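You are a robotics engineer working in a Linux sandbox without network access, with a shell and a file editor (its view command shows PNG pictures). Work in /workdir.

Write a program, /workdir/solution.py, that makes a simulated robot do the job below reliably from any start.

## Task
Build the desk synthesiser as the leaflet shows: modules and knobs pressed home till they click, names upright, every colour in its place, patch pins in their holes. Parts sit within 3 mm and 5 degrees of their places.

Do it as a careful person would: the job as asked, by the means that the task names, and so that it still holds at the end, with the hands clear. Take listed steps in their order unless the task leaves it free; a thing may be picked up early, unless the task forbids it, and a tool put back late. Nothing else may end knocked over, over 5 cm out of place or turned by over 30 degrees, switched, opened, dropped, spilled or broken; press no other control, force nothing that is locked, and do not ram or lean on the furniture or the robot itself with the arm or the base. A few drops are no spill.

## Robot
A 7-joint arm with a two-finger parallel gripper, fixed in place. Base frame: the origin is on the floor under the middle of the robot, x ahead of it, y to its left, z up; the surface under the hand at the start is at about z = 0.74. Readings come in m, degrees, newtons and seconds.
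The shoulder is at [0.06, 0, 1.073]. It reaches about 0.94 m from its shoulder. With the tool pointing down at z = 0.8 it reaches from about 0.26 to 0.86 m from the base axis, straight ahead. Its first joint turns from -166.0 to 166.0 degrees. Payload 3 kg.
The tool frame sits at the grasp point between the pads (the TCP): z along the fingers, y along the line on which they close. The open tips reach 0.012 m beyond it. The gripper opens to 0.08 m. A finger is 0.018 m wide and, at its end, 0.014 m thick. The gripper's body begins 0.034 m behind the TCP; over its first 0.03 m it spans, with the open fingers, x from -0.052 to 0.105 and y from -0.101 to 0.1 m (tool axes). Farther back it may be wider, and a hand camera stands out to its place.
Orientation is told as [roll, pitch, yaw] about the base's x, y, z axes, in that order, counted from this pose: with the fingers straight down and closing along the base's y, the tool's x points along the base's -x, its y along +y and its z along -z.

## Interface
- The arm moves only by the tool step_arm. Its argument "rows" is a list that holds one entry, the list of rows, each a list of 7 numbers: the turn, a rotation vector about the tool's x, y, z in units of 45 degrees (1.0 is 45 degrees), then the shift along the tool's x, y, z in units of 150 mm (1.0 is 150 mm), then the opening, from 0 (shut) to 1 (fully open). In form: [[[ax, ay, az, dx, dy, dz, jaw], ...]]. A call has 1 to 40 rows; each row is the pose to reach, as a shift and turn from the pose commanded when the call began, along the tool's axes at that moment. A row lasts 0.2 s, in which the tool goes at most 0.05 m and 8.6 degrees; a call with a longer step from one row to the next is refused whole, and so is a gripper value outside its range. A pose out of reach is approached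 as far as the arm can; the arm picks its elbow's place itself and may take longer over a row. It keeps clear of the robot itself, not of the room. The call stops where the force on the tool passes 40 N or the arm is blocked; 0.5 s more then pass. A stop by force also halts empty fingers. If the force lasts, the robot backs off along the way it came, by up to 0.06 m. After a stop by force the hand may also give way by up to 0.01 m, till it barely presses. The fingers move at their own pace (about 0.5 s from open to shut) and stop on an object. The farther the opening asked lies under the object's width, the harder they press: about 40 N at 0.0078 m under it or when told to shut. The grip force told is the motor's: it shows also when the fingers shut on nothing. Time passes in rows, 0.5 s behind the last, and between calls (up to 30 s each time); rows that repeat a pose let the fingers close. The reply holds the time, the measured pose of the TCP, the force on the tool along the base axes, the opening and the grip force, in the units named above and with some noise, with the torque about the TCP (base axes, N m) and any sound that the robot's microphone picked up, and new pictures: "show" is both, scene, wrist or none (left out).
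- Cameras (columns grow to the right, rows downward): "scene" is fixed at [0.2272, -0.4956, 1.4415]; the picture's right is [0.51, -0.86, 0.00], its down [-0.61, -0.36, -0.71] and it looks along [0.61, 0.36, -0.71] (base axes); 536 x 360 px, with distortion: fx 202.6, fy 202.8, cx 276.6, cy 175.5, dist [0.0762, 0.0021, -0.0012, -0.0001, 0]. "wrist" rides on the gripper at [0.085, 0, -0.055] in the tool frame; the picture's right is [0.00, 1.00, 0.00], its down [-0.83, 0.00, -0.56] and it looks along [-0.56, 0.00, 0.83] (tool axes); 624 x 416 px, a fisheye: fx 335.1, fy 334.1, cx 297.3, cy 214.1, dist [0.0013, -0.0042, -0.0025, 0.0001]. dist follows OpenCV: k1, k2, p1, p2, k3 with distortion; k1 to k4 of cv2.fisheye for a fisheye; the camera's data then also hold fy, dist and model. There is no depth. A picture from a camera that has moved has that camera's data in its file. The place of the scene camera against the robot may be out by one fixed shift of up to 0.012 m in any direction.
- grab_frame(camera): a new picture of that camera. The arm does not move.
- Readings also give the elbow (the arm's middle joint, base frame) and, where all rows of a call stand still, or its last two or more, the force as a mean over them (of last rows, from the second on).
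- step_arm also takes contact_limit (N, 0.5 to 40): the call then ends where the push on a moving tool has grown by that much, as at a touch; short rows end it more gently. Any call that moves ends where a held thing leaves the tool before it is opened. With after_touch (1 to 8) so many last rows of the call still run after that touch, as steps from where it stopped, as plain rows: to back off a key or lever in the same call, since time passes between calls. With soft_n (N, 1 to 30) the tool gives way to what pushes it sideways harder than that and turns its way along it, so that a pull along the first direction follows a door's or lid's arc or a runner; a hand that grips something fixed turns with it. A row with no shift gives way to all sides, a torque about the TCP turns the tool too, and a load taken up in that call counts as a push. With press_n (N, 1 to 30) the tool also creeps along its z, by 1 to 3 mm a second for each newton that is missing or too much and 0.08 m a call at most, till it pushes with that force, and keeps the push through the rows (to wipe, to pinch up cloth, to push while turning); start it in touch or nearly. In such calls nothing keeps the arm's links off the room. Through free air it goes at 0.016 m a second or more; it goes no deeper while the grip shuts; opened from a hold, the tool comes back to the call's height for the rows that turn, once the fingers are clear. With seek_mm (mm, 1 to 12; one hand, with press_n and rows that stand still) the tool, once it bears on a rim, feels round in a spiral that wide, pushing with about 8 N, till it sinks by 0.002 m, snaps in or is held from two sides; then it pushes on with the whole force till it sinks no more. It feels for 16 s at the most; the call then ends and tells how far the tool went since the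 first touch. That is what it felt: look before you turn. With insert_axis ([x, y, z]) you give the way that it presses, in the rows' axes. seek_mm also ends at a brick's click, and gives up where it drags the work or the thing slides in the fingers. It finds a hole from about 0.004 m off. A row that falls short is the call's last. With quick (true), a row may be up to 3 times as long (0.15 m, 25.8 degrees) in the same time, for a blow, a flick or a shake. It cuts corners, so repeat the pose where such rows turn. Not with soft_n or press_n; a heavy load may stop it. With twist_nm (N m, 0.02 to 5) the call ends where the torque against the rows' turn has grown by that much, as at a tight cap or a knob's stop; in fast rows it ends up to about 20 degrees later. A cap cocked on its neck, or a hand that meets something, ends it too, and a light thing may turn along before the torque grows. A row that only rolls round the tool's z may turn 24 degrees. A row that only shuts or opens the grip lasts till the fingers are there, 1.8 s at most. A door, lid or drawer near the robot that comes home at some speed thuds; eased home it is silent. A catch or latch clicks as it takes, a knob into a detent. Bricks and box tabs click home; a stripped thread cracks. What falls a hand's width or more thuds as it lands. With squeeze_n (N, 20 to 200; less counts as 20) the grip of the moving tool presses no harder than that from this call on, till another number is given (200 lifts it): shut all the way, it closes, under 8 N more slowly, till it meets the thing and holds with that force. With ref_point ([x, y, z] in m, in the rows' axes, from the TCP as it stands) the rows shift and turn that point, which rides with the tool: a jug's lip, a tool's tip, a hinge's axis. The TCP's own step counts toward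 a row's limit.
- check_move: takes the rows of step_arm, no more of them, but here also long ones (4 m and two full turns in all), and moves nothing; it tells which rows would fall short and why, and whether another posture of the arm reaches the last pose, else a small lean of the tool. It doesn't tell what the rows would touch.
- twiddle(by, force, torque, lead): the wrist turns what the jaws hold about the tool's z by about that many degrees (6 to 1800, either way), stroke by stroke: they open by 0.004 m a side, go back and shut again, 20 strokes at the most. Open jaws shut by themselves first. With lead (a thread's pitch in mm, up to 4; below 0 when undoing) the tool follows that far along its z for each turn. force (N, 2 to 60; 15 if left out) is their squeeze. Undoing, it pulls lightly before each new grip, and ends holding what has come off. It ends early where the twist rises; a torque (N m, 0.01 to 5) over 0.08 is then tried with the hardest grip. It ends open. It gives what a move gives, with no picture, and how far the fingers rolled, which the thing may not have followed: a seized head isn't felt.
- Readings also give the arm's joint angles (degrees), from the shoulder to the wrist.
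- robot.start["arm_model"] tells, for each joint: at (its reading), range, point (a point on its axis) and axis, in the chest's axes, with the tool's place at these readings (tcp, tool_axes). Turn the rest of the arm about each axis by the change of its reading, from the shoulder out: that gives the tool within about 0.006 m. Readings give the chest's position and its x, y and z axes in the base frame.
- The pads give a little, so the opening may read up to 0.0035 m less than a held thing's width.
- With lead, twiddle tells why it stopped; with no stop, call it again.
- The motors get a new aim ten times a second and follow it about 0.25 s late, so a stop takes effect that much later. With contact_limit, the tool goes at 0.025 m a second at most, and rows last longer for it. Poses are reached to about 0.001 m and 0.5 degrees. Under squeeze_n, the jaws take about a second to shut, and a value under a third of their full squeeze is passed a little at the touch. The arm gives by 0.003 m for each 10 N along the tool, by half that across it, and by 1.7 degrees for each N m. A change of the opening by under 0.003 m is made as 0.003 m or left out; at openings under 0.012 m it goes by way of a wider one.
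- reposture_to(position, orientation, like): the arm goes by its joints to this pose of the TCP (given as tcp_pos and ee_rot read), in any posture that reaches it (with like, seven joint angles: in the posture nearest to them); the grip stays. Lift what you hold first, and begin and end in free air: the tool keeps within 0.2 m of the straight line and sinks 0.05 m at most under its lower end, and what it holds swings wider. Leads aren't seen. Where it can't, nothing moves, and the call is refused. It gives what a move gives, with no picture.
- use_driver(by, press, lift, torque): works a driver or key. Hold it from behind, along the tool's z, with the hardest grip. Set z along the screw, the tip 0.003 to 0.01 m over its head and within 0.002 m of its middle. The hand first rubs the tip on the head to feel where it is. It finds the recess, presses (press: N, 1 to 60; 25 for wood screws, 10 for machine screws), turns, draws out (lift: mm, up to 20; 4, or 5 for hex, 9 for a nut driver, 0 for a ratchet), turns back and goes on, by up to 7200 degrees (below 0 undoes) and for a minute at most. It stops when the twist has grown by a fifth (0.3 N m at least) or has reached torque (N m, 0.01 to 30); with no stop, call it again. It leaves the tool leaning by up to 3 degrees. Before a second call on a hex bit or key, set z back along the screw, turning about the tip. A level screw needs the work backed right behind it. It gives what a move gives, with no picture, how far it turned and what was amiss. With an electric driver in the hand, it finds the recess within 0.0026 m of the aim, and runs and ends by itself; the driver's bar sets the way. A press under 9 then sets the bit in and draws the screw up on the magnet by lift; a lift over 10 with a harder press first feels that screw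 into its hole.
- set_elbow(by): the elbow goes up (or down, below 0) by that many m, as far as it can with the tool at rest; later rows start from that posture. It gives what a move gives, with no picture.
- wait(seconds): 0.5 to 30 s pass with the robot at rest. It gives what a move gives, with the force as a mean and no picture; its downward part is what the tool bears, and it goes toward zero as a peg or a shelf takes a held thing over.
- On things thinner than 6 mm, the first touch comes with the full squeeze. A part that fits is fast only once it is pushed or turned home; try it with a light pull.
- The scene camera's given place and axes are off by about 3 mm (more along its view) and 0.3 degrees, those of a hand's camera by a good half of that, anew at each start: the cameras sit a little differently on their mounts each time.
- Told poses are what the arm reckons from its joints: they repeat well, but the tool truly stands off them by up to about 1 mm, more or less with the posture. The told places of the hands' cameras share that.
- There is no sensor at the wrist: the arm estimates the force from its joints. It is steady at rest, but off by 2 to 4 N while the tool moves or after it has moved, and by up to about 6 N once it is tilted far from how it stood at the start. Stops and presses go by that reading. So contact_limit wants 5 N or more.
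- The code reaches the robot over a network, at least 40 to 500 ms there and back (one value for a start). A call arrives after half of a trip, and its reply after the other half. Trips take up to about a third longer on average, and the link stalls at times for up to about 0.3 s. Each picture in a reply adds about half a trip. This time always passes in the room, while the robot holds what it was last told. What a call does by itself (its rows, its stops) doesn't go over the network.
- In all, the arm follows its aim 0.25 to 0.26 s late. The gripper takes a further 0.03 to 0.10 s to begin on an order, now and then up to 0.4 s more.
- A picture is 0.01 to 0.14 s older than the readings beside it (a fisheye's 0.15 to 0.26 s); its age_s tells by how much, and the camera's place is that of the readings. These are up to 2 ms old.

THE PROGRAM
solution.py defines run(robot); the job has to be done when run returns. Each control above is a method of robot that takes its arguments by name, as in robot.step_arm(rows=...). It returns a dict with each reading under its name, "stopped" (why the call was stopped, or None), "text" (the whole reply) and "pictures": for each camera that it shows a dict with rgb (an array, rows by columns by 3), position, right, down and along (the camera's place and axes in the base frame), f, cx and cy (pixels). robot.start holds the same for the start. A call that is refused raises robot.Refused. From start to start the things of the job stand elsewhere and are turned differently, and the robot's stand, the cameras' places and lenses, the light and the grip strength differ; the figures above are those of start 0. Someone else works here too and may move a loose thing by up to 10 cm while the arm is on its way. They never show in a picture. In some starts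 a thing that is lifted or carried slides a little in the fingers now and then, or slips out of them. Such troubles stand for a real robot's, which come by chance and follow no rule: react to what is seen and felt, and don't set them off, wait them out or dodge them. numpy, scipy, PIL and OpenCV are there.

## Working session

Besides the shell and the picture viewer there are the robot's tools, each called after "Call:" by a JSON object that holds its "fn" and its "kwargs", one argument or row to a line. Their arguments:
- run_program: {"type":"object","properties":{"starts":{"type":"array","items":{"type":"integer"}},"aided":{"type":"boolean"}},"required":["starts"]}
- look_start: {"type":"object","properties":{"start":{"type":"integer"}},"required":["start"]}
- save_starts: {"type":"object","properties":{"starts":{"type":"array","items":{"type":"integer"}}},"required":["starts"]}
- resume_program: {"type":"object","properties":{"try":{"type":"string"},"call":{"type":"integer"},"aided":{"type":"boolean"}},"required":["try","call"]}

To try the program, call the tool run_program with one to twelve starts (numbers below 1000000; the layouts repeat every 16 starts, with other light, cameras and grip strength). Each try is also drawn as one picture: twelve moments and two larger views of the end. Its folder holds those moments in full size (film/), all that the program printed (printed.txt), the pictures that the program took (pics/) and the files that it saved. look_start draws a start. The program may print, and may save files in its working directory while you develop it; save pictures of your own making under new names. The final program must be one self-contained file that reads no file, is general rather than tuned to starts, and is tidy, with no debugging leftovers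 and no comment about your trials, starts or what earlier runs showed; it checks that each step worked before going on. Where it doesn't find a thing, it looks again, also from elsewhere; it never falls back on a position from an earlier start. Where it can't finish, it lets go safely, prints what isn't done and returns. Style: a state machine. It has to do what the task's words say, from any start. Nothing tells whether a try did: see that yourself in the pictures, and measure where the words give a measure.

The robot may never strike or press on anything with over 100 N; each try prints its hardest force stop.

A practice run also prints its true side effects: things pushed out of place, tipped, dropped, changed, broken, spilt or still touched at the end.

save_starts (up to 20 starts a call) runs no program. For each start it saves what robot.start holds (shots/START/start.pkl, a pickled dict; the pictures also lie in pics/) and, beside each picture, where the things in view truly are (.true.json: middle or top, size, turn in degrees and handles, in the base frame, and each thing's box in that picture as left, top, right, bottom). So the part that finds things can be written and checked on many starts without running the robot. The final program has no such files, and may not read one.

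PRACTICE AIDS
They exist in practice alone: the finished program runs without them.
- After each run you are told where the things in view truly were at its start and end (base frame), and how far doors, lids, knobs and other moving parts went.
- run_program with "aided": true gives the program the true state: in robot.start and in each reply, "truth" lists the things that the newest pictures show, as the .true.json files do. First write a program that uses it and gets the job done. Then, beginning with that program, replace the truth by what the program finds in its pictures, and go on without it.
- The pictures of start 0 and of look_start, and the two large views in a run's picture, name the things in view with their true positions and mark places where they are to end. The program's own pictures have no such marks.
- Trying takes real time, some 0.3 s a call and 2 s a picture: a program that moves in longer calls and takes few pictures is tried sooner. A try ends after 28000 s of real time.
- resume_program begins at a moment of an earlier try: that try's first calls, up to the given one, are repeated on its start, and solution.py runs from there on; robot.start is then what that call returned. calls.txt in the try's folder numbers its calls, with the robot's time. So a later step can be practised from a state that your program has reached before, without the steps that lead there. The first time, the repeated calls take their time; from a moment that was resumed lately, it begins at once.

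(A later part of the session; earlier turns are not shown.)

View /workdir/v/a.png

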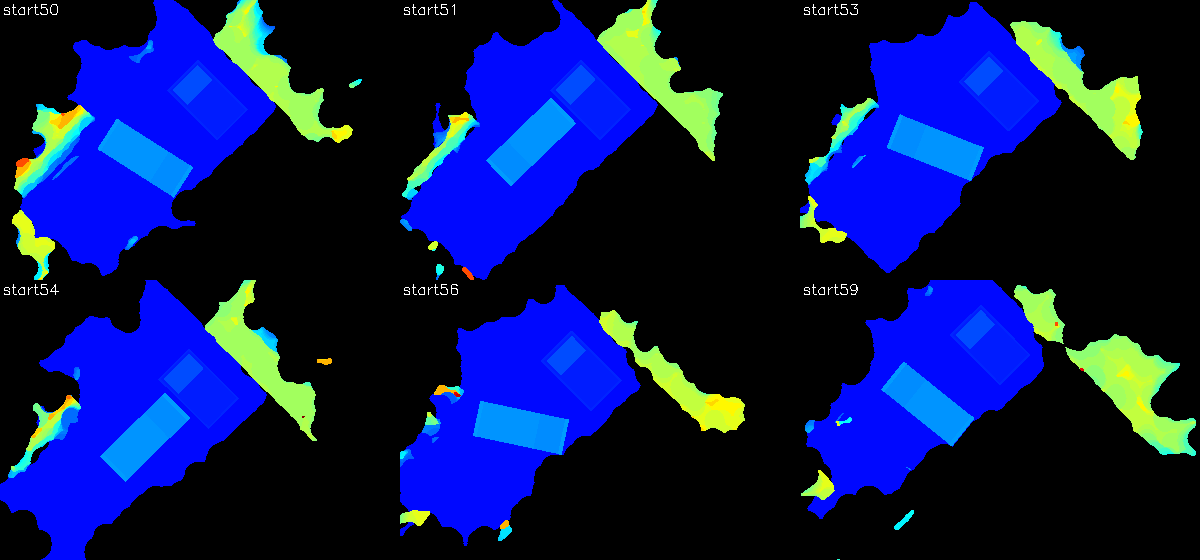

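```bash
cd /workdir; wc -l src/*; cat src/10_base.py src/20_arm.py
```

```text
  132 src/10_base.py
  210 src/20_arm.py
  302 src/30_view.py
  221 src/35_parts.py
  247 src/40_room.py
  237 src/45_plan.py
  220 src/48_hand.py
  354 src/50_job.py
 1923 total
"""Builds the desk synthesiser: modules into the case, knobs onto the shafts, pins into the holes.

Lengths are in metres and angles in degrees. The case's frame has x toward the patch panel and
y toward the end where the names stand; a module's frame has y toward its name.
"""
import itertools
import math
from dataclasses import dataclass, replace

import cv2
import numpy as np
from scipy import ndimage
from scipy.optimize import least_squares
from scipy.spatial.transform import Rotation

UP = np.array([0.0, 0.0, 1.0])

# The leaflet: modules from left to right with their upper and lower knobs, then the pins.
MODULES = (('oscillator', 'silver', ('red', 'black')),
           ('filter', 'blue', ('cream', 'black')),
           ('envelope', 'orange', ('black', 'cream')),
           ('echo', 'green', ('cream', 'red')),
           ('output', 'black', ('red',)))
PINS = (('red', 'A1'), ('red', 'C2'), ('yellow', 'B3'), ('yellow', 'D4'),
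        ('green', 'D1'), ('green', 'A4'))

# Heights above the floor.
DESK = 0.740
BOARD = DESK + 0.006
RIM = DESK + 0.009
BLOCK = DESK + 0.021
PATCH_PANEL = DESK + 0.040
MODULE_PANEL = DESK + 0.042

# Sizes of the parts, and the places in the case's frame.
CASE_HALF = np.array([0.180, 0.070])
MODULE_HALF = np.array([0.0225, 0.064])
MODULE_HEIGHT = 0.028
TAB_HALF = np.array([0.0045, 0.011])
TAB_HEIGHT = 0.018
SHAFTS = (0.034, -0.034)
BAYS = -0.141 + 0.0455 * np.arange(5)
HOLES = np.array([(0.088 + 0.022 * column, 0.022 - 0.022 * row)
                  for column in range(4) for row in range(4)])
TRAY_HALF = np.array([0.085, 0.140])
RIM_WIDTH = 0.0035
BLOCK_HALF = np.array([0.070, 0.040])
BLOCK_Y = 0.085
BLOCK_HOLES = np.array([(x, BLOCK_Y + y) for x in (-0.05, 0.0, 0.05) for y in (-0.025, 0.025)])
RADIUS = {'knob': 0.008, 'pin': 0.006}
LENGTH = {'knob': 0.017, 'pin': 0.020}
TIP_RADIUS = 0.0023
TIP_LENGTH = 0.013

FULL_OPENING = 0.08
STRAIGHT_ELBOW = 34.0

# The hand camera's place and line of sight in the tool's frame.
CAMERA = np.array([0.085, 0.0, -0.055])
SIGHT = np.array([-0.562, 0.0, 0.827])


def unit(v):
    return v / np.maximum(np.linalg.norm(v, axis=-1, keepdims=True), 1e-12)


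def wrap(angle):
    return (angle + 180.0) % 360.0 - 180.0


def bearing(v):
    return np.degrees(np.arctan2(v[..., 1], v[..., 0]))


def heading(yaw, rise=0.0):
    """Unit vectors at these bearings, rising by so many degrees."""
    yaw, rise = np.broadcast_arrays(np.radians(yaw), np.radians(rise))
    return np.stack([np.cos(yaw) * np.cos(rise), np.sin(yaw) * np.cos(rise), np.sin(rise)], -1)


def tool_axes(yaw, tilt):
    """The tool's axes as columns; it closes level, and a tilt above 0 lifts the camera's side."""
    yaw, tilt = np.broadcast_arrays(yaw, tilt)
    return np.stack([-heading(yaw, -tilt), heading(yaw + 90.0), heading(yaw, -90.0 - tilt)], -1)


def lattice(*axes):
    """All combinations of the values, one to a row."""
    return np.stack(np.meshgrid(*axes, indexing='ij'), -1).reshape(-1, len(axes))


def outline(half, step):
    """Points round a rectangle and their outward normals."""
    points, normals = [], []
    for axis, sign in itertools.product((0, 1), (-1, 1)):
        side = half[1 - axis]
        along = np.linspace(-side, side, max(2, int(2 * side / step)) + 2)[1:-1]
        points.append(np.insert(along[:, None], axis, sign * half[axis], 1))
        normals.append(np.tile(sign * np.eye(2)[axis], (len(along), 1)))
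    return np.concatenate(points), np.concatenate(normals)


def spread(poses, points):
    """Flat points of a thing's frame in the room, for poses given as rows of x, y, z, yaw."""
    poses = np.asarray(poses, float)[..., None, :]
    points = np.asarray(points, float)
    return (poses[..., :3] + points[..., :1] * heading(poses[..., 3])
            + points[..., 1:2] * heading(poses[..., 3] + 90.0))


@dataclass
class Frame:
    """A flat thing's middle, at the height of its face, and its turn."""
    x: float
    y: float
    z: float
    yaw: float

    @property
    def row(self):
        return np.array([self.x, self.y, self.z, self.yaw])

    def at(self, x=0.0, y=0.0, z=None):
        point = spread(self.row, [(x, y)])[0]
        return point if z is None else np.append(point[:2], z)

    def local(self, points):
        offset = np.asarray(points)[..., :2] - (self.x, self.y)
        return np.stack([offset @ heading(self.yaw)[:2], offset @ heading(self.yaw + 90.0)[:2]], -1)

    def covers(self, points, half):
        return (np.abs(self.local(points)) <= half).all(-1)


# ----------------------------------------------------------------------------------- the arm

@dataclass
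class Pose:
    """The tool's place, yaw and tilt."""
    place: np.ndarray
    yaw: float
    tilt: float

    @property
    def axes(self):
        return tool_axes(self.yaw, self.tilt)

    def moved(self, shift):
        return replace(self, place=self.place + shift)

    def at_height(self, z):
        return replace(self, place=np.append(self.place[:2], z))


class Kinematics:
    """The arm as seven turns about the axes given in the arm model."""

    def __init__(self, start):
        model = start['arm_model']
        origin, chest = np.array(start['chest position']), np.array(start['chest axes']).T
        self.zero = np.radians(model['at'])
        self.limits = np.radians(model['range']).T
        self.points = origin + np.array(model['point']) @ chest.T
        self.axes = unit(np.array(model['axis']) @ chest.T)
        self.tcp = origin + chest @ np.array(model['tcp'])
        self.tool = Rotation.from_matrix(chest @ np.array(model['tool_axes']).T).as_matrix()
        self.shoulder = self.points[0]

    def azimuth(self, places):
        return bearing(places - self.shoulder)

    def radius(self, places):
        return np.linalg.norm((places - self.shoulder)[..., :2], axis=-1)

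    def roll(self, places, yaws):
        """About the last joint's angle for this yaw of the tool."""
        middle = np.degrees(self.limits[:, 6].mean())
        return middle + wrap(self.azimuth(places) - yaws - middle)

    def forward(self, joints):
        """Tool place, tool axes, joint points and joint axes for a batch of postures."""
        turn, shift = np.tile(np.eye(3), (len(joints), 1, 1)), np.zeros((len(joints), 3))
        points, axes = np.empty((2, len(joints), 7, 3))
        for i, axis in enumerate(self.axes):
            points[:, i], axes[:, i] = turn @ self.points[i] + shift, turn @ axis
            turn = turn @ Rotation.from_rotvec(np.outer(joints[:, i] - self.zero[i], axis)).as_matrix()
            shift = points[:, i] - turn @ self.points[i]
        return turn @ self.tcp + shift, turn @ self.tool, points, axes

    def solve(self, places, axes, joints, steps=25):
        """Postures for these tool poses near the given ones, and the degrees they have to spare."""
        for step in range(steps + 1):
            at, now, points, pivots = self.forward(joints)
            turn = Rotation.from_matrix(axes @ now.transpose(0, 2, 1)).as_rotvec()
            miss = np.concatenate([places - at, 0.25 * turn], 1)
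            size = np.linalg.norm(miss, axis=1)
            if step == steps or size.max() < 2e-4:
                break
            rates = np.concatenate([np.cross(pivots, at[:, None] - points), 0.25 * pivots], 2)
            damped = rates.transpose(0, 2, 1) @ rates + (1e-4 + 0.1 * size ** 2)[:, None, None] * np.eye(6)
            joints = np.clip(joints + (rates @ np.linalg.solve(damped, miss[..., None]))[..., 0], *self.limits)
        spare = np.degrees(np.minimum(joints - self.limits[0], self.limits[1] - joints).min(1))
        spare = np.minimum(spare, np.degrees(joints[:, 3]) - STRAIGHT_ELBOW)
        return joints, np.where(size < 1e-3, spare, -1.0)

    def posture(self, places, yaws, tilts):
        """Postures with the elbow up for these tool poses, and the degrees they have to spare."""
        seeds = np.tile([0.0, 25.0, 0.0, 110.0, 0.0, 45.0, 0.0], (len(places), 1))
        seeds[:, 0], seeds[:, 6] = self.azimuth(places), self.roll(places, yaws)
        return self.solve(places, tool_axes(yaws, tilts), np.clip(np.radians(seeds), *self.limits))

    def posture_for(self, pose):
        return self.posture(pose.place[None], np.array([pose.yaw]), np.array([pose.tilt]))[0][0]

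    def follows(self, joints, poses):
        """Whether the arm can run through these poses from this posture."""
        joints = joints[None]
        for pose in poses:
            after, spare = self.solve(pose.place[None], pose.axes[None], joints, steps=8)
            if spare[0] < 1.0 or np.abs(after - joints).max() > 0.6:
                return False
            joints = after
        return True


class Slipped(Exception):
    """The held thing has left the fingers."""


class Hindered(Exception):
    """A move could not be made as planned."""


class Arm:
    """Moves the tool in the base frame and keeps the latest readings."""

    def __init__(self, robot):
        self.robot = robot
        self.kinematics = Kinematics(robot.start)
        self.reply = robot.start
        self.opening = FULL_OPENING
        self.held_width = None
        self.clicks = 0

    @property
    def place(self):
        return np.array(self.reply['tcp_pos'])

    @property
    def axes(self):
        return Rotation.from_euler('xyz', self.reply['ee_rot'], degrees=True).as_matrix() @ tool_axes(0.0, 0.0)

    @property
    def pose(self):
        yaw = float(bearing(self.axes[:, 1])) - 90.0
        return Pose(self.place, yaw, math.degrees(math.atan2(-self.axes[:, 2] @ heading(yaw), -self.axes[2, 2])))

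    @property
    def joints(self):
        return np.radians(self.reply['joint angles'])

    @property
    def width(self):
        return self.reply['grip_width']

    def call(self, control, **arguments):
        """Uses one of the robot's controls, listens for clicks and notices a lost hold."""
        try:
            self.reply = control(**arguments)
        except self.robot.Refused as refusal:
            raise Hindered(str(refusal)) from None
        self.clicks += sum(text.startswith('heard') and ('snap' in text or 'click' in text)
                           for text in self.reply['text'].split('\n'))
        if self.held_width is not None and self.width < min(0.004, self.held_width / 2):
            self.held_width = None
            raise Slipped()

    def send(self, steps, show='none', **options):
        """One call of step_arm with these turns and shifts; whether it ran to its end."""
        rows = [[*map(float, step), self.opening / FULL_OPENING] for step in steps]
        self.call(self.robot.step_arm, rows=[rows], show=show, **options)
        return not self.reply['stopped'] and 'out of reach' not in self.reply['text']

    def run(self, poses, show='none', **options):
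        """Runs through poses that lie a row apart; whether the tool came to the last."""
        for first in range(0, len(poses), 40):
            place, axes = self.place, self.axes
            steps = [np.append(Rotation.from_matrix(axes.T @ pose.axes).as_rotvec() / (np.pi / 4),
                               (pose.place - place) @ axes / 0.15) for pose in poses[first:first + 40]]
            if not self.send(steps, show if first + 40 >= len(poses) else 'none', **options):
                return False
        return True

    def go(self, goal, step=0.02, **options):
        """Goes straight to a pose nearby."""
        start = self.pose
        goal = replace(goal, yaw=start.yaw + wrap(goal.yaw - start.yaw))
        return self.run(line(start, goal, step), **options)

    def feel_to(self, goal):
        """Goes slowly to the pose, or as far as the first touch; the height that is still missing."""
        self.go(goal, step=0.005, contact_limit=8.0)
        return self.place[2] - goal.place[2]

    def rise(self, height):
        return self.go(self.pose.moved(height * UP), step=0.012)

    def rest(self, rows=1, **options):
        return self.send(np.zeros((rows, 6)), **options)

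    def open_to(self, opening):
        self.held_width = None
        self.opening = min(opening, FULL_OPENING)
        self.rest(2)

    def shut(self):
        self.opening = 0.0
        self.rest(3)

    def press(self, force, rows=6, **options):
        """Presses straight down and then takes most of the load off again."""
        self.rest(rows, press_n=force, insert_axis=[float(-z) for z in self.axes[2]], **options)
        self.ease()

    def ease(self):
        excess = self.reply['wrist_force'][2] - 6.0
        if excess > 4.0:
            self.send([np.append(np.zeros(3), 0.00022 * excess * self.axes[2] / 0.15)])

    def reposture(self, goal):
        """Goes to the pose by the joints, into the posture with the elbow up."""
        angles = Rotation.from_matrix(goal.axes @ tool_axes(0.0, 0.0)).as_euler('xyz', degrees=True)
        self.call(self.robot.reposture_to, position=goal.place.tolist(), orientation=angles.tolist(),
                  like=np.degrees(self.kinematics.posture_for(goal)).tolist())


def line(start, goal, step):
    """Poses a row apart from start to goal."""
    shift, turn, lean = goal.place - start.place, goal.yaw - start.yaw, goal.tilt - start.tilt
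    count = max(1, math.ceil(np.linalg.norm(shift) / step), math.ceil(math.hypot(turn, lean) / 8.0))
    return [Pose(start.place + share * shift, start.yaw + share * turn, start.tilt + share * lean)
            for share in np.arange(1, count + 1) / count]
```

```bash
cd /workdir; cat src/30_view.py
```

```text
# ---------------------------------------------------------------------------------- pictures

class View:
    """A picture of the hand camera, with its lens and its corrected place."""

    def __init__(self, picture, opening):
        self.told = picture
        self.focal = np.array([picture['f'], picture['fy']])
        self.middle = np.array([picture['cx'], picture['cy']])
        self.lens = np.append(picture['dist'][::-1], 1.0)
        self.rgb = picture['rgb'].astype(np.float32)
        self.log = np.log(cv2.GaussianBlur(self.rgb, (0, 0), 0.7) + 6.0)
        self.relief = shades(cv2.GaussianBlur(self.rgb, (0, 0), 0.6) + 8.0) * np.float32([1.5, 1.5, 5])
        self.tints = {}
        self.correct(np.zeros(6))
        self.clear = self.unhidden(opening)

    def correct(self, mount):
        """Applies the camera's shift and turn on its mount, given in its own axes."""
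        axes = np.column_stack([self.told[name] for name in ('right', 'down', 'along')])
        self.position = self.told['position'] + axes @ mount[:3]
        self.axes = axes @ Rotation.from_rotvec(mount[3:]).as_matrix()

    def balance(self, white):
        """Rates every pixel for every colour, taking this log colour as that of the patch panel."""
        red, light, blue = np.moveaxis(self.log - np.float32(white), -1, 0)
        a, b = red - light, light - blue
        warmth, hue = 0.56 * a + 0.83 * b, 0.83 * a - 0.56 * b
        plain = ramp(np.abs(hue), 0.25, 0.12)
        paleness = light - 2.5 * np.maximum(warmth, -0.05)
        around = cv2.medianBlur(np.uint8(np.clip(200 + 60 * paleness, 0, 255)), 61) / 60 - 200 / 60
        self.tints = {
            'red': ramp(a - 0.7 * np.maximum(b, 0), 0.25, 0.45),
            'green': ramp(0.3 * b - a, 0.1, 0.25) * ramp(b, -0.1, 0.05),
            'yellow': ramp(b - 1.5 * a, 0.12, 0.3) * ramp(a, -0.2, -0.05),
            'blue': ramp(-b, 0.22, 0.35) * ramp(a - b, -0.25, -0.05),
            'orange': ramp(a, 0.36, 0.47) * ramp(b, 0.3, 0.45),
            'black': ramp(-light - 5 * np.maximum(warmth, -0.03), 0.5, 0.9) * plain,
            'silver': ramp(warmth, 0.07, 0.01) * ramp(light, -1.0, -0.7) * plain,
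            'cream': (ramp(paleness - around.astype(np.float32), 0.05, 0.25) * plain
                      * ramp(warmth, 0.24, 0.14) * ramp(light + 3 * warmth, -0.9, -0.55))}

    def unhidden(self, opening):
        """Marks the pixels that show neither the hand nor the rim of the lens."""
        rows, columns = np.indices(self.rgb.shape[:2])
        radius = np.hypot(columns - self.middle[0], rows - self.middle[1]) / self.focal[0]
        clear = ((radius < 1.0) & (rows < self.middle[1] + 0.48 * self.focal[1])).astype(np.uint8)
        clear[[0, 1, -2, -1]] = clear[:, [0, 1, -2, -1]] = 0
        camera_axes = np.column_stack([(0, 1, 0), np.cross(SIGHT, (0, 1, 0)), SIGHT])
        for side in (-1, 1):
            corners = np.concatenate([lattice((-0.013, 0.013), (-0.003, 0.018), (0.015, -0.01)),
                                      lattice((-0.014, 0.014), (0.0, 0.032), (-0.02, -0.04))])
            corners[:, 1] = side * (corners[:, 1] + opening / 2)
            pixels = self.through_lens((corners - CAMERA) @ camera_axes)
            cv2.fillConvexPoly(clear, cv2.convexHull(pixels.astype(np.int32)), 0)
        return clear

    def through_lens(self, rays):
        across = np.hypot(rays[..., 0], rays[..., 1]) + 1e-12
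        angle = np.arctan2(across, rays[..., 2])
        scale = angle * np.polyval(self.lens, angle ** 2) / across
        return rays[..., :2] * scale[..., None] * self.focal + self.middle

    def project(self, points):
        return self.through_lens((points - self.position) @ self.axes)

    def on_level(self, pixels, z):
        """Where the rays through these pixels meet the height z."""
        flat = (np.asarray(pixels, float) - self.middle) / self.focal
        radius = np.linalg.norm(flat, axis=-1, keepdims=True)
        angle = radius / np.polyval(self.lens, radius ** 2)
        rays = np.concatenate([unit(flat) * np.sin(angle), np.cos(angle)], -1) @ self.axes.T
        return self.position + rays * (z - self.position[2]) / np.minimum(rays[..., 2:], -0.05)

    def sees(self, points):
        return sample(self.clear, self.project(points), cv2.INTER_NEAREST) > 0

    def plan(self, image, frame, half, step):
        """The image laid on the frame's plane, rows along its y, and where that is in sight."""
        x, y = plan_axes(half, step)
        pixels = self.project(spread(frame.row, np.stack(np.meshgrid(x, y), -1).reshape(-1, 2)))
        pixels = pixels.reshape(len(y), len(x), 2)
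        return sample(image, pixels), sample(self.clear, pixels, cv2.INTER_NEAREST) > 0


def sample(image, pixels, method=cv2.INTER_LINEAR):
    shape = pixels.shape[:-1]
    flat = pixels.reshape(-1, 2).astype(np.float32)
    padded = np.pad(flat, ((0, -len(flat) % 256), (0, 0))).reshape(-1, 256, 2)
    values = cv2.remap(image, padded, None, method)
    return values.reshape(-1, *image.shape[2:])[:len(flat)].reshape(*shape, *image.shape[2:])


def ramp(value, low, high):
    return np.clip((value - low) / (high - low), 0, 1)


def shades(rgb):
    """Redness, yellowness and a little of the brightness; light and shadow change them little."""
    red, green, blue = np.moveaxis(np.log(rgb + 6.0), -1, 0)
    return np.stack([red - green, green - blue, 0.2 * green], -1).astype(np.float32)


def plan_axes(half, step):
    return [step * np.arange(-round(h / step), round(h / step) + 1) for h in half]


class Drawing:
    """A plan of a thing, painted from boxes and discs, to be matched against pictures."""

    def __init__(self, half, step, ground):
        self.half, self.step = np.array(half), step
        self.x, self.y = np.meshgrid(*plan_axes(half, step))
        self.image = np.tile(np.float32(ground), (*self.x.shape, 1))

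    def paint(self, depth, colour):
        share = np.clip(0.5 + depth / (1.5 * self.step), 0, 1)[..., None]
        self.image += np.float32(share * (np.array(colour) - self.image))

    def box(self, x, y, half, colour):
        self.paint(np.minimum(half[0] - abs(self.x - x), half[1] - abs(self.y - y)), colour)

    def disc(self, x, y, radius, colour):
        self.paint(radius - np.hypot(self.x - x, self.y - y), colour)

    def match(self, view, frame, half, turns):
        """The best match in the view round the frame, as its score and its pose."""
        blur = 0.4 * self.step * view.focal[0] / np.linalg.norm(view.position - frame.at())
        plan, seen = view.plan(cv2.GaussianBlur(view.rgb, (0, 0), blur), frame, half, self.step)
        plan, pattern = shades(plan), shades(self.image)
        best = (0.0, frame)
        if seen.mean() < 0.2:
            return best
        mean = plan[seen].mean(0)
        plan[~seen] = mean
        size = plan.shape[1::-1]
        middle = (np.array(size) - 1) / 2
        for turn in turns:
            turned = cv2.warpAffine(plan, cv2.getRotationMatrix2D(tuple(middle), float(turn), 1.0),
                                    size, borderValue=mean.tolist())
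            scores = cv2.matchTemplate(turned, pattern, cv2.TM_CCOEFF_NORMED)
            _, score, _, corner = cv2.minMaxLoc(np.nan_to_num(scores))
            if best[0] < score < 0.999:
                offset = (corner + (np.array(self.x.shape[::-1]) - 1) / 2 - middle) * self.step
                turned_frame = replace(frame, yaw=frame.yaw + turn)
                best = (score, Frame(*turned_frame.at(*offset), turned_frame.yaw))
        return best


def search(views, draw, z):
    """Poses at the height z of the thing that draw(step) paints, with scores, the best first."""
    coarse, fine = draw(0.005), draw(0.002)
    found = []
    for view in views:
        frame = Frame(*view.on_level(view.middle - (0, 30), z), 0.0)
        _, frame = coarse.match(view, frame, (0.5, 0.5), np.arange(0, 360, 5))
        found.append(fine.match(view, frame, fine.half + 0.03, np.arange(-4, 5)))
    return sorted(found, key=lambda item: -item[0])


def find_holes(view, frame, holes, pattern, play):
    """The holes in sight within play of their expected places: their numbers and pixels."""
    grey = view.rgb.mean(2)
    image = cv2.GaussianBlur(pattern.image, (0, 0), 1.2)
    numbers, pixels = [], []
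    for number, hole in enumerate(holes):
        about = Frame(*frame.at(*hole), frame.yaw)
        plan, seen = view.plan(grey, about, pattern.half + play, pattern.step)
        scores = cv2.matchTemplate(plan, image, cv2.TM_CCOEFF_NORMED)
        _, score, _, (x, y) = cv2.minMaxLoc(scores)
        if score > 0.7 and seen.all() and 0 < min(x, y) and max(x, y) < len(scores) - 1:
            peak = np.array([x + vertex(scores[y, x - 1:x + 2]), y + vertex(scores[y - 1:y + 2, x])])
            numbers.append(number)
            pixels.append(view.project(about.at(*(peak - (len(scores) - 1) / 2) * pattern.step)))
    return numbers, np.reshape(pixels, (-1, 2))


def vertex(three):
    return 0.5 * (three[0] - three[2]) / min(three[0] - 2 * three[1] + three[2], -1e-9)


def fit_holes(views, frame, holes, pattern, play, mount=None):
    """Fits the frame, and the camera's mount if given, to its holes; None if too few agree."""
    sightings = [(view, *find_holes(view, frame, holes, pattern, play)) for view in views]
    sightings = [sighting for sighting in sightings if len(sighting[1]) >= 2 + len(holes) // 4]
    if len(sightings) < (1 if mount is None else 3):
        return None

    def misses(x):
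        pose = frame.row + (*x[:2] / 1000, 0, x[2])
        doubts = []
        if mount is not None:
            pose[2] += x[3] / 1000
            doubts = [x[3:] / (1, 3, 3, 3, 6, 6, 6)]
            for view in views:
                view.correct(x[4:] / 1000)
        return np.concatenate([(view.project(spread(pose, holes[numbers])) - pixels).ravel()
                               for view, numbers, pixels in sightings] + doubts)

    first = np.zeros(3) if mount is None else np.append(np.zeros(4), 1000 * mount)
    best = least_squares(misses, first, loss='soft_l1', f_scale=0.5).x
    if np.median(np.abs(misses(best))) > 1.2:
        return None
    if mount is not None:
        mount[:] = best[4:] / 1000
    return Frame(*(frame.row + (*best[:2] / 1000, 0, best[2])))


def edge_score(views, points, normals, slack, weights=1.0):
    """How sharply the pictures change across these points; one score for each row of points."""
    total, count = 0.0, 0.0
    for view in views:
        pixel = np.linalg.norm(points.reshape(-1, 3)[0] - view.position) / view.focal[0]
        step = normals * (pixel + slack)
        outside, inside = view.project(points + step), view.project(points - step)
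        change = np.linalg.norm(sample(view.relief, outside) - sample(view.relief, inside), axis=-1)
        seen = sample(view.clear, outside, cv2.INTER_NEAREST) * weights
        total = total + (seen * change / (change + 0.25)).sum(-1)
        count = count + seen.sum(-1)
    return total / (count + 0.05 * points.shape[-2])


def tint_score(views, points, colour):
    """The share of these points that has the colour; one score for each row of points."""
    total, count = 0.0, 1e-6
    for view in views:
        pixels = view.project(points)
        seen = sample(view.clear, pixels, cv2.INTER_NEAREST)
        total = total + (seen * sample(view.tints[colour], pixels)).sum(-1)
        count = count + seen.sum(-1)
    return total / count


def climb(score, start, scale, slack=0.0, rounds=9, count=150):
    """Finds the best row by scattering ever nearer round the best ones so far."""
    random = np.random.default_rng(0)
    best = np.atleast_2d(start).astype(float)
    for done in range(rounds):
        size = 3 * count if done == 0 else count
        trials = best[np.arange(size) % len(best)]
        trials = trials + 0.62 ** done * np.array(scale) * random.standard_normal(trials.shape)
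        trials = np.concatenate([best, trials])
        scores = score(trials, slack * max(0.0, 1 - done / 4))
        best = trials[np.argsort(-scores)[:max(2, 14 - 2 * done)]]
    return best[0], float(scores.max())


# ---------------------------------------------------------------------- the case and the tray

PAINT = {'silver': (170, 168, 165), 'blue': (35, 70, 140), 'orange': (200, 95, 30),
         'green': (65, 130, 70), 'black': (45, 45, 48), 'cream': (205, 195, 165),
         'oak': (160, 115, 70), 'pine': (195, 165, 120)}


def draw_case(step, fitted):
    """The case from above, with so many modules in it."""
    drawing = Drawing(CASE_HALF, step, (85, 55, 40))
    drawing.box(0, 0, (0.168, 0.080), (55, 55, 60))
    drawing.box(BAYS[2], 0, (0.115, 0.056), (110, 110, 110))
    for bay, x in enumerate(BAYS):
        if bay < fitted:
            drawing.box(x, 0, MODULE_HALF, PAINT[MODULES[bay][1]])
        else:
            drawing.box(x, 0, (0.020, 0.052), (24, 40, 24))
    drawing.box(0.116, 0, (0.052, 0.055), PAINT['cream'])
    for x, y in HOLES:
        drawing.disc(x, y, 0.004, (70, 65, 55))
    return drawing


def fit_case(views, case, play, mount=None):
    socket = Drawing((0.007, 0.007), 0.00035, (200,))
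    for radius, shade in ((0.0050, 70), (0.0040, 200), (0.0026, 25)):
        socket.disc(0, 0, radius, (shade,))
    return fit_holes(views, case, HOLES, socket, play, mount)


def draw_tray(step):
    """The knobs' board from above, with the pins' block at its far end."""
    drawing = Drawing(TRAY_HALF + 0.015, step, PAINT['oak'])
    drawing.box(0, 0, TRAY_HALF - 0.003, PAINT['pine'])
    drawing.box(0, BLOCK_Y, BLOCK_HALF, PAINT['oak'])
    for x, y in BLOCK_HOLES:
        drawing.disc(x, y, 0.003, (40, 30, 20))
    return drawing


def fit_tray(views, tray, play):
    """The tray's pose that best suits the edges in these views, with its score."""
    lines = [(outline(TRAY_HALF, 0.02), 0.0, RIM), (outline(TRAY_HALF - RIM_WIDTH, 0.02), 0.0, RIM),
             (outline(BLOCK_HALF, 0.006), BLOCK_Y, BLOCK)]
    points = np.concatenate([edge[0] + (0, y) for edge, y, _ in lines])
    normals = np.concatenate([edge[1] for edge, _, _ in lines])
    lift = np.concatenate([np.full(len(edge[0]), z - RIM) for edge, _, z in lines])[:, None] * UP

    def score(poses, slack):
        return edge_score(views, spread(poses, points) + lift, spread(poses * (0, 0, 0, 1), normals), slack)

    row, quality = climb(score, tray.row, (play, play, 0, 300 * play), slack=play / 3)
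    return quality, Frame(*row)
```

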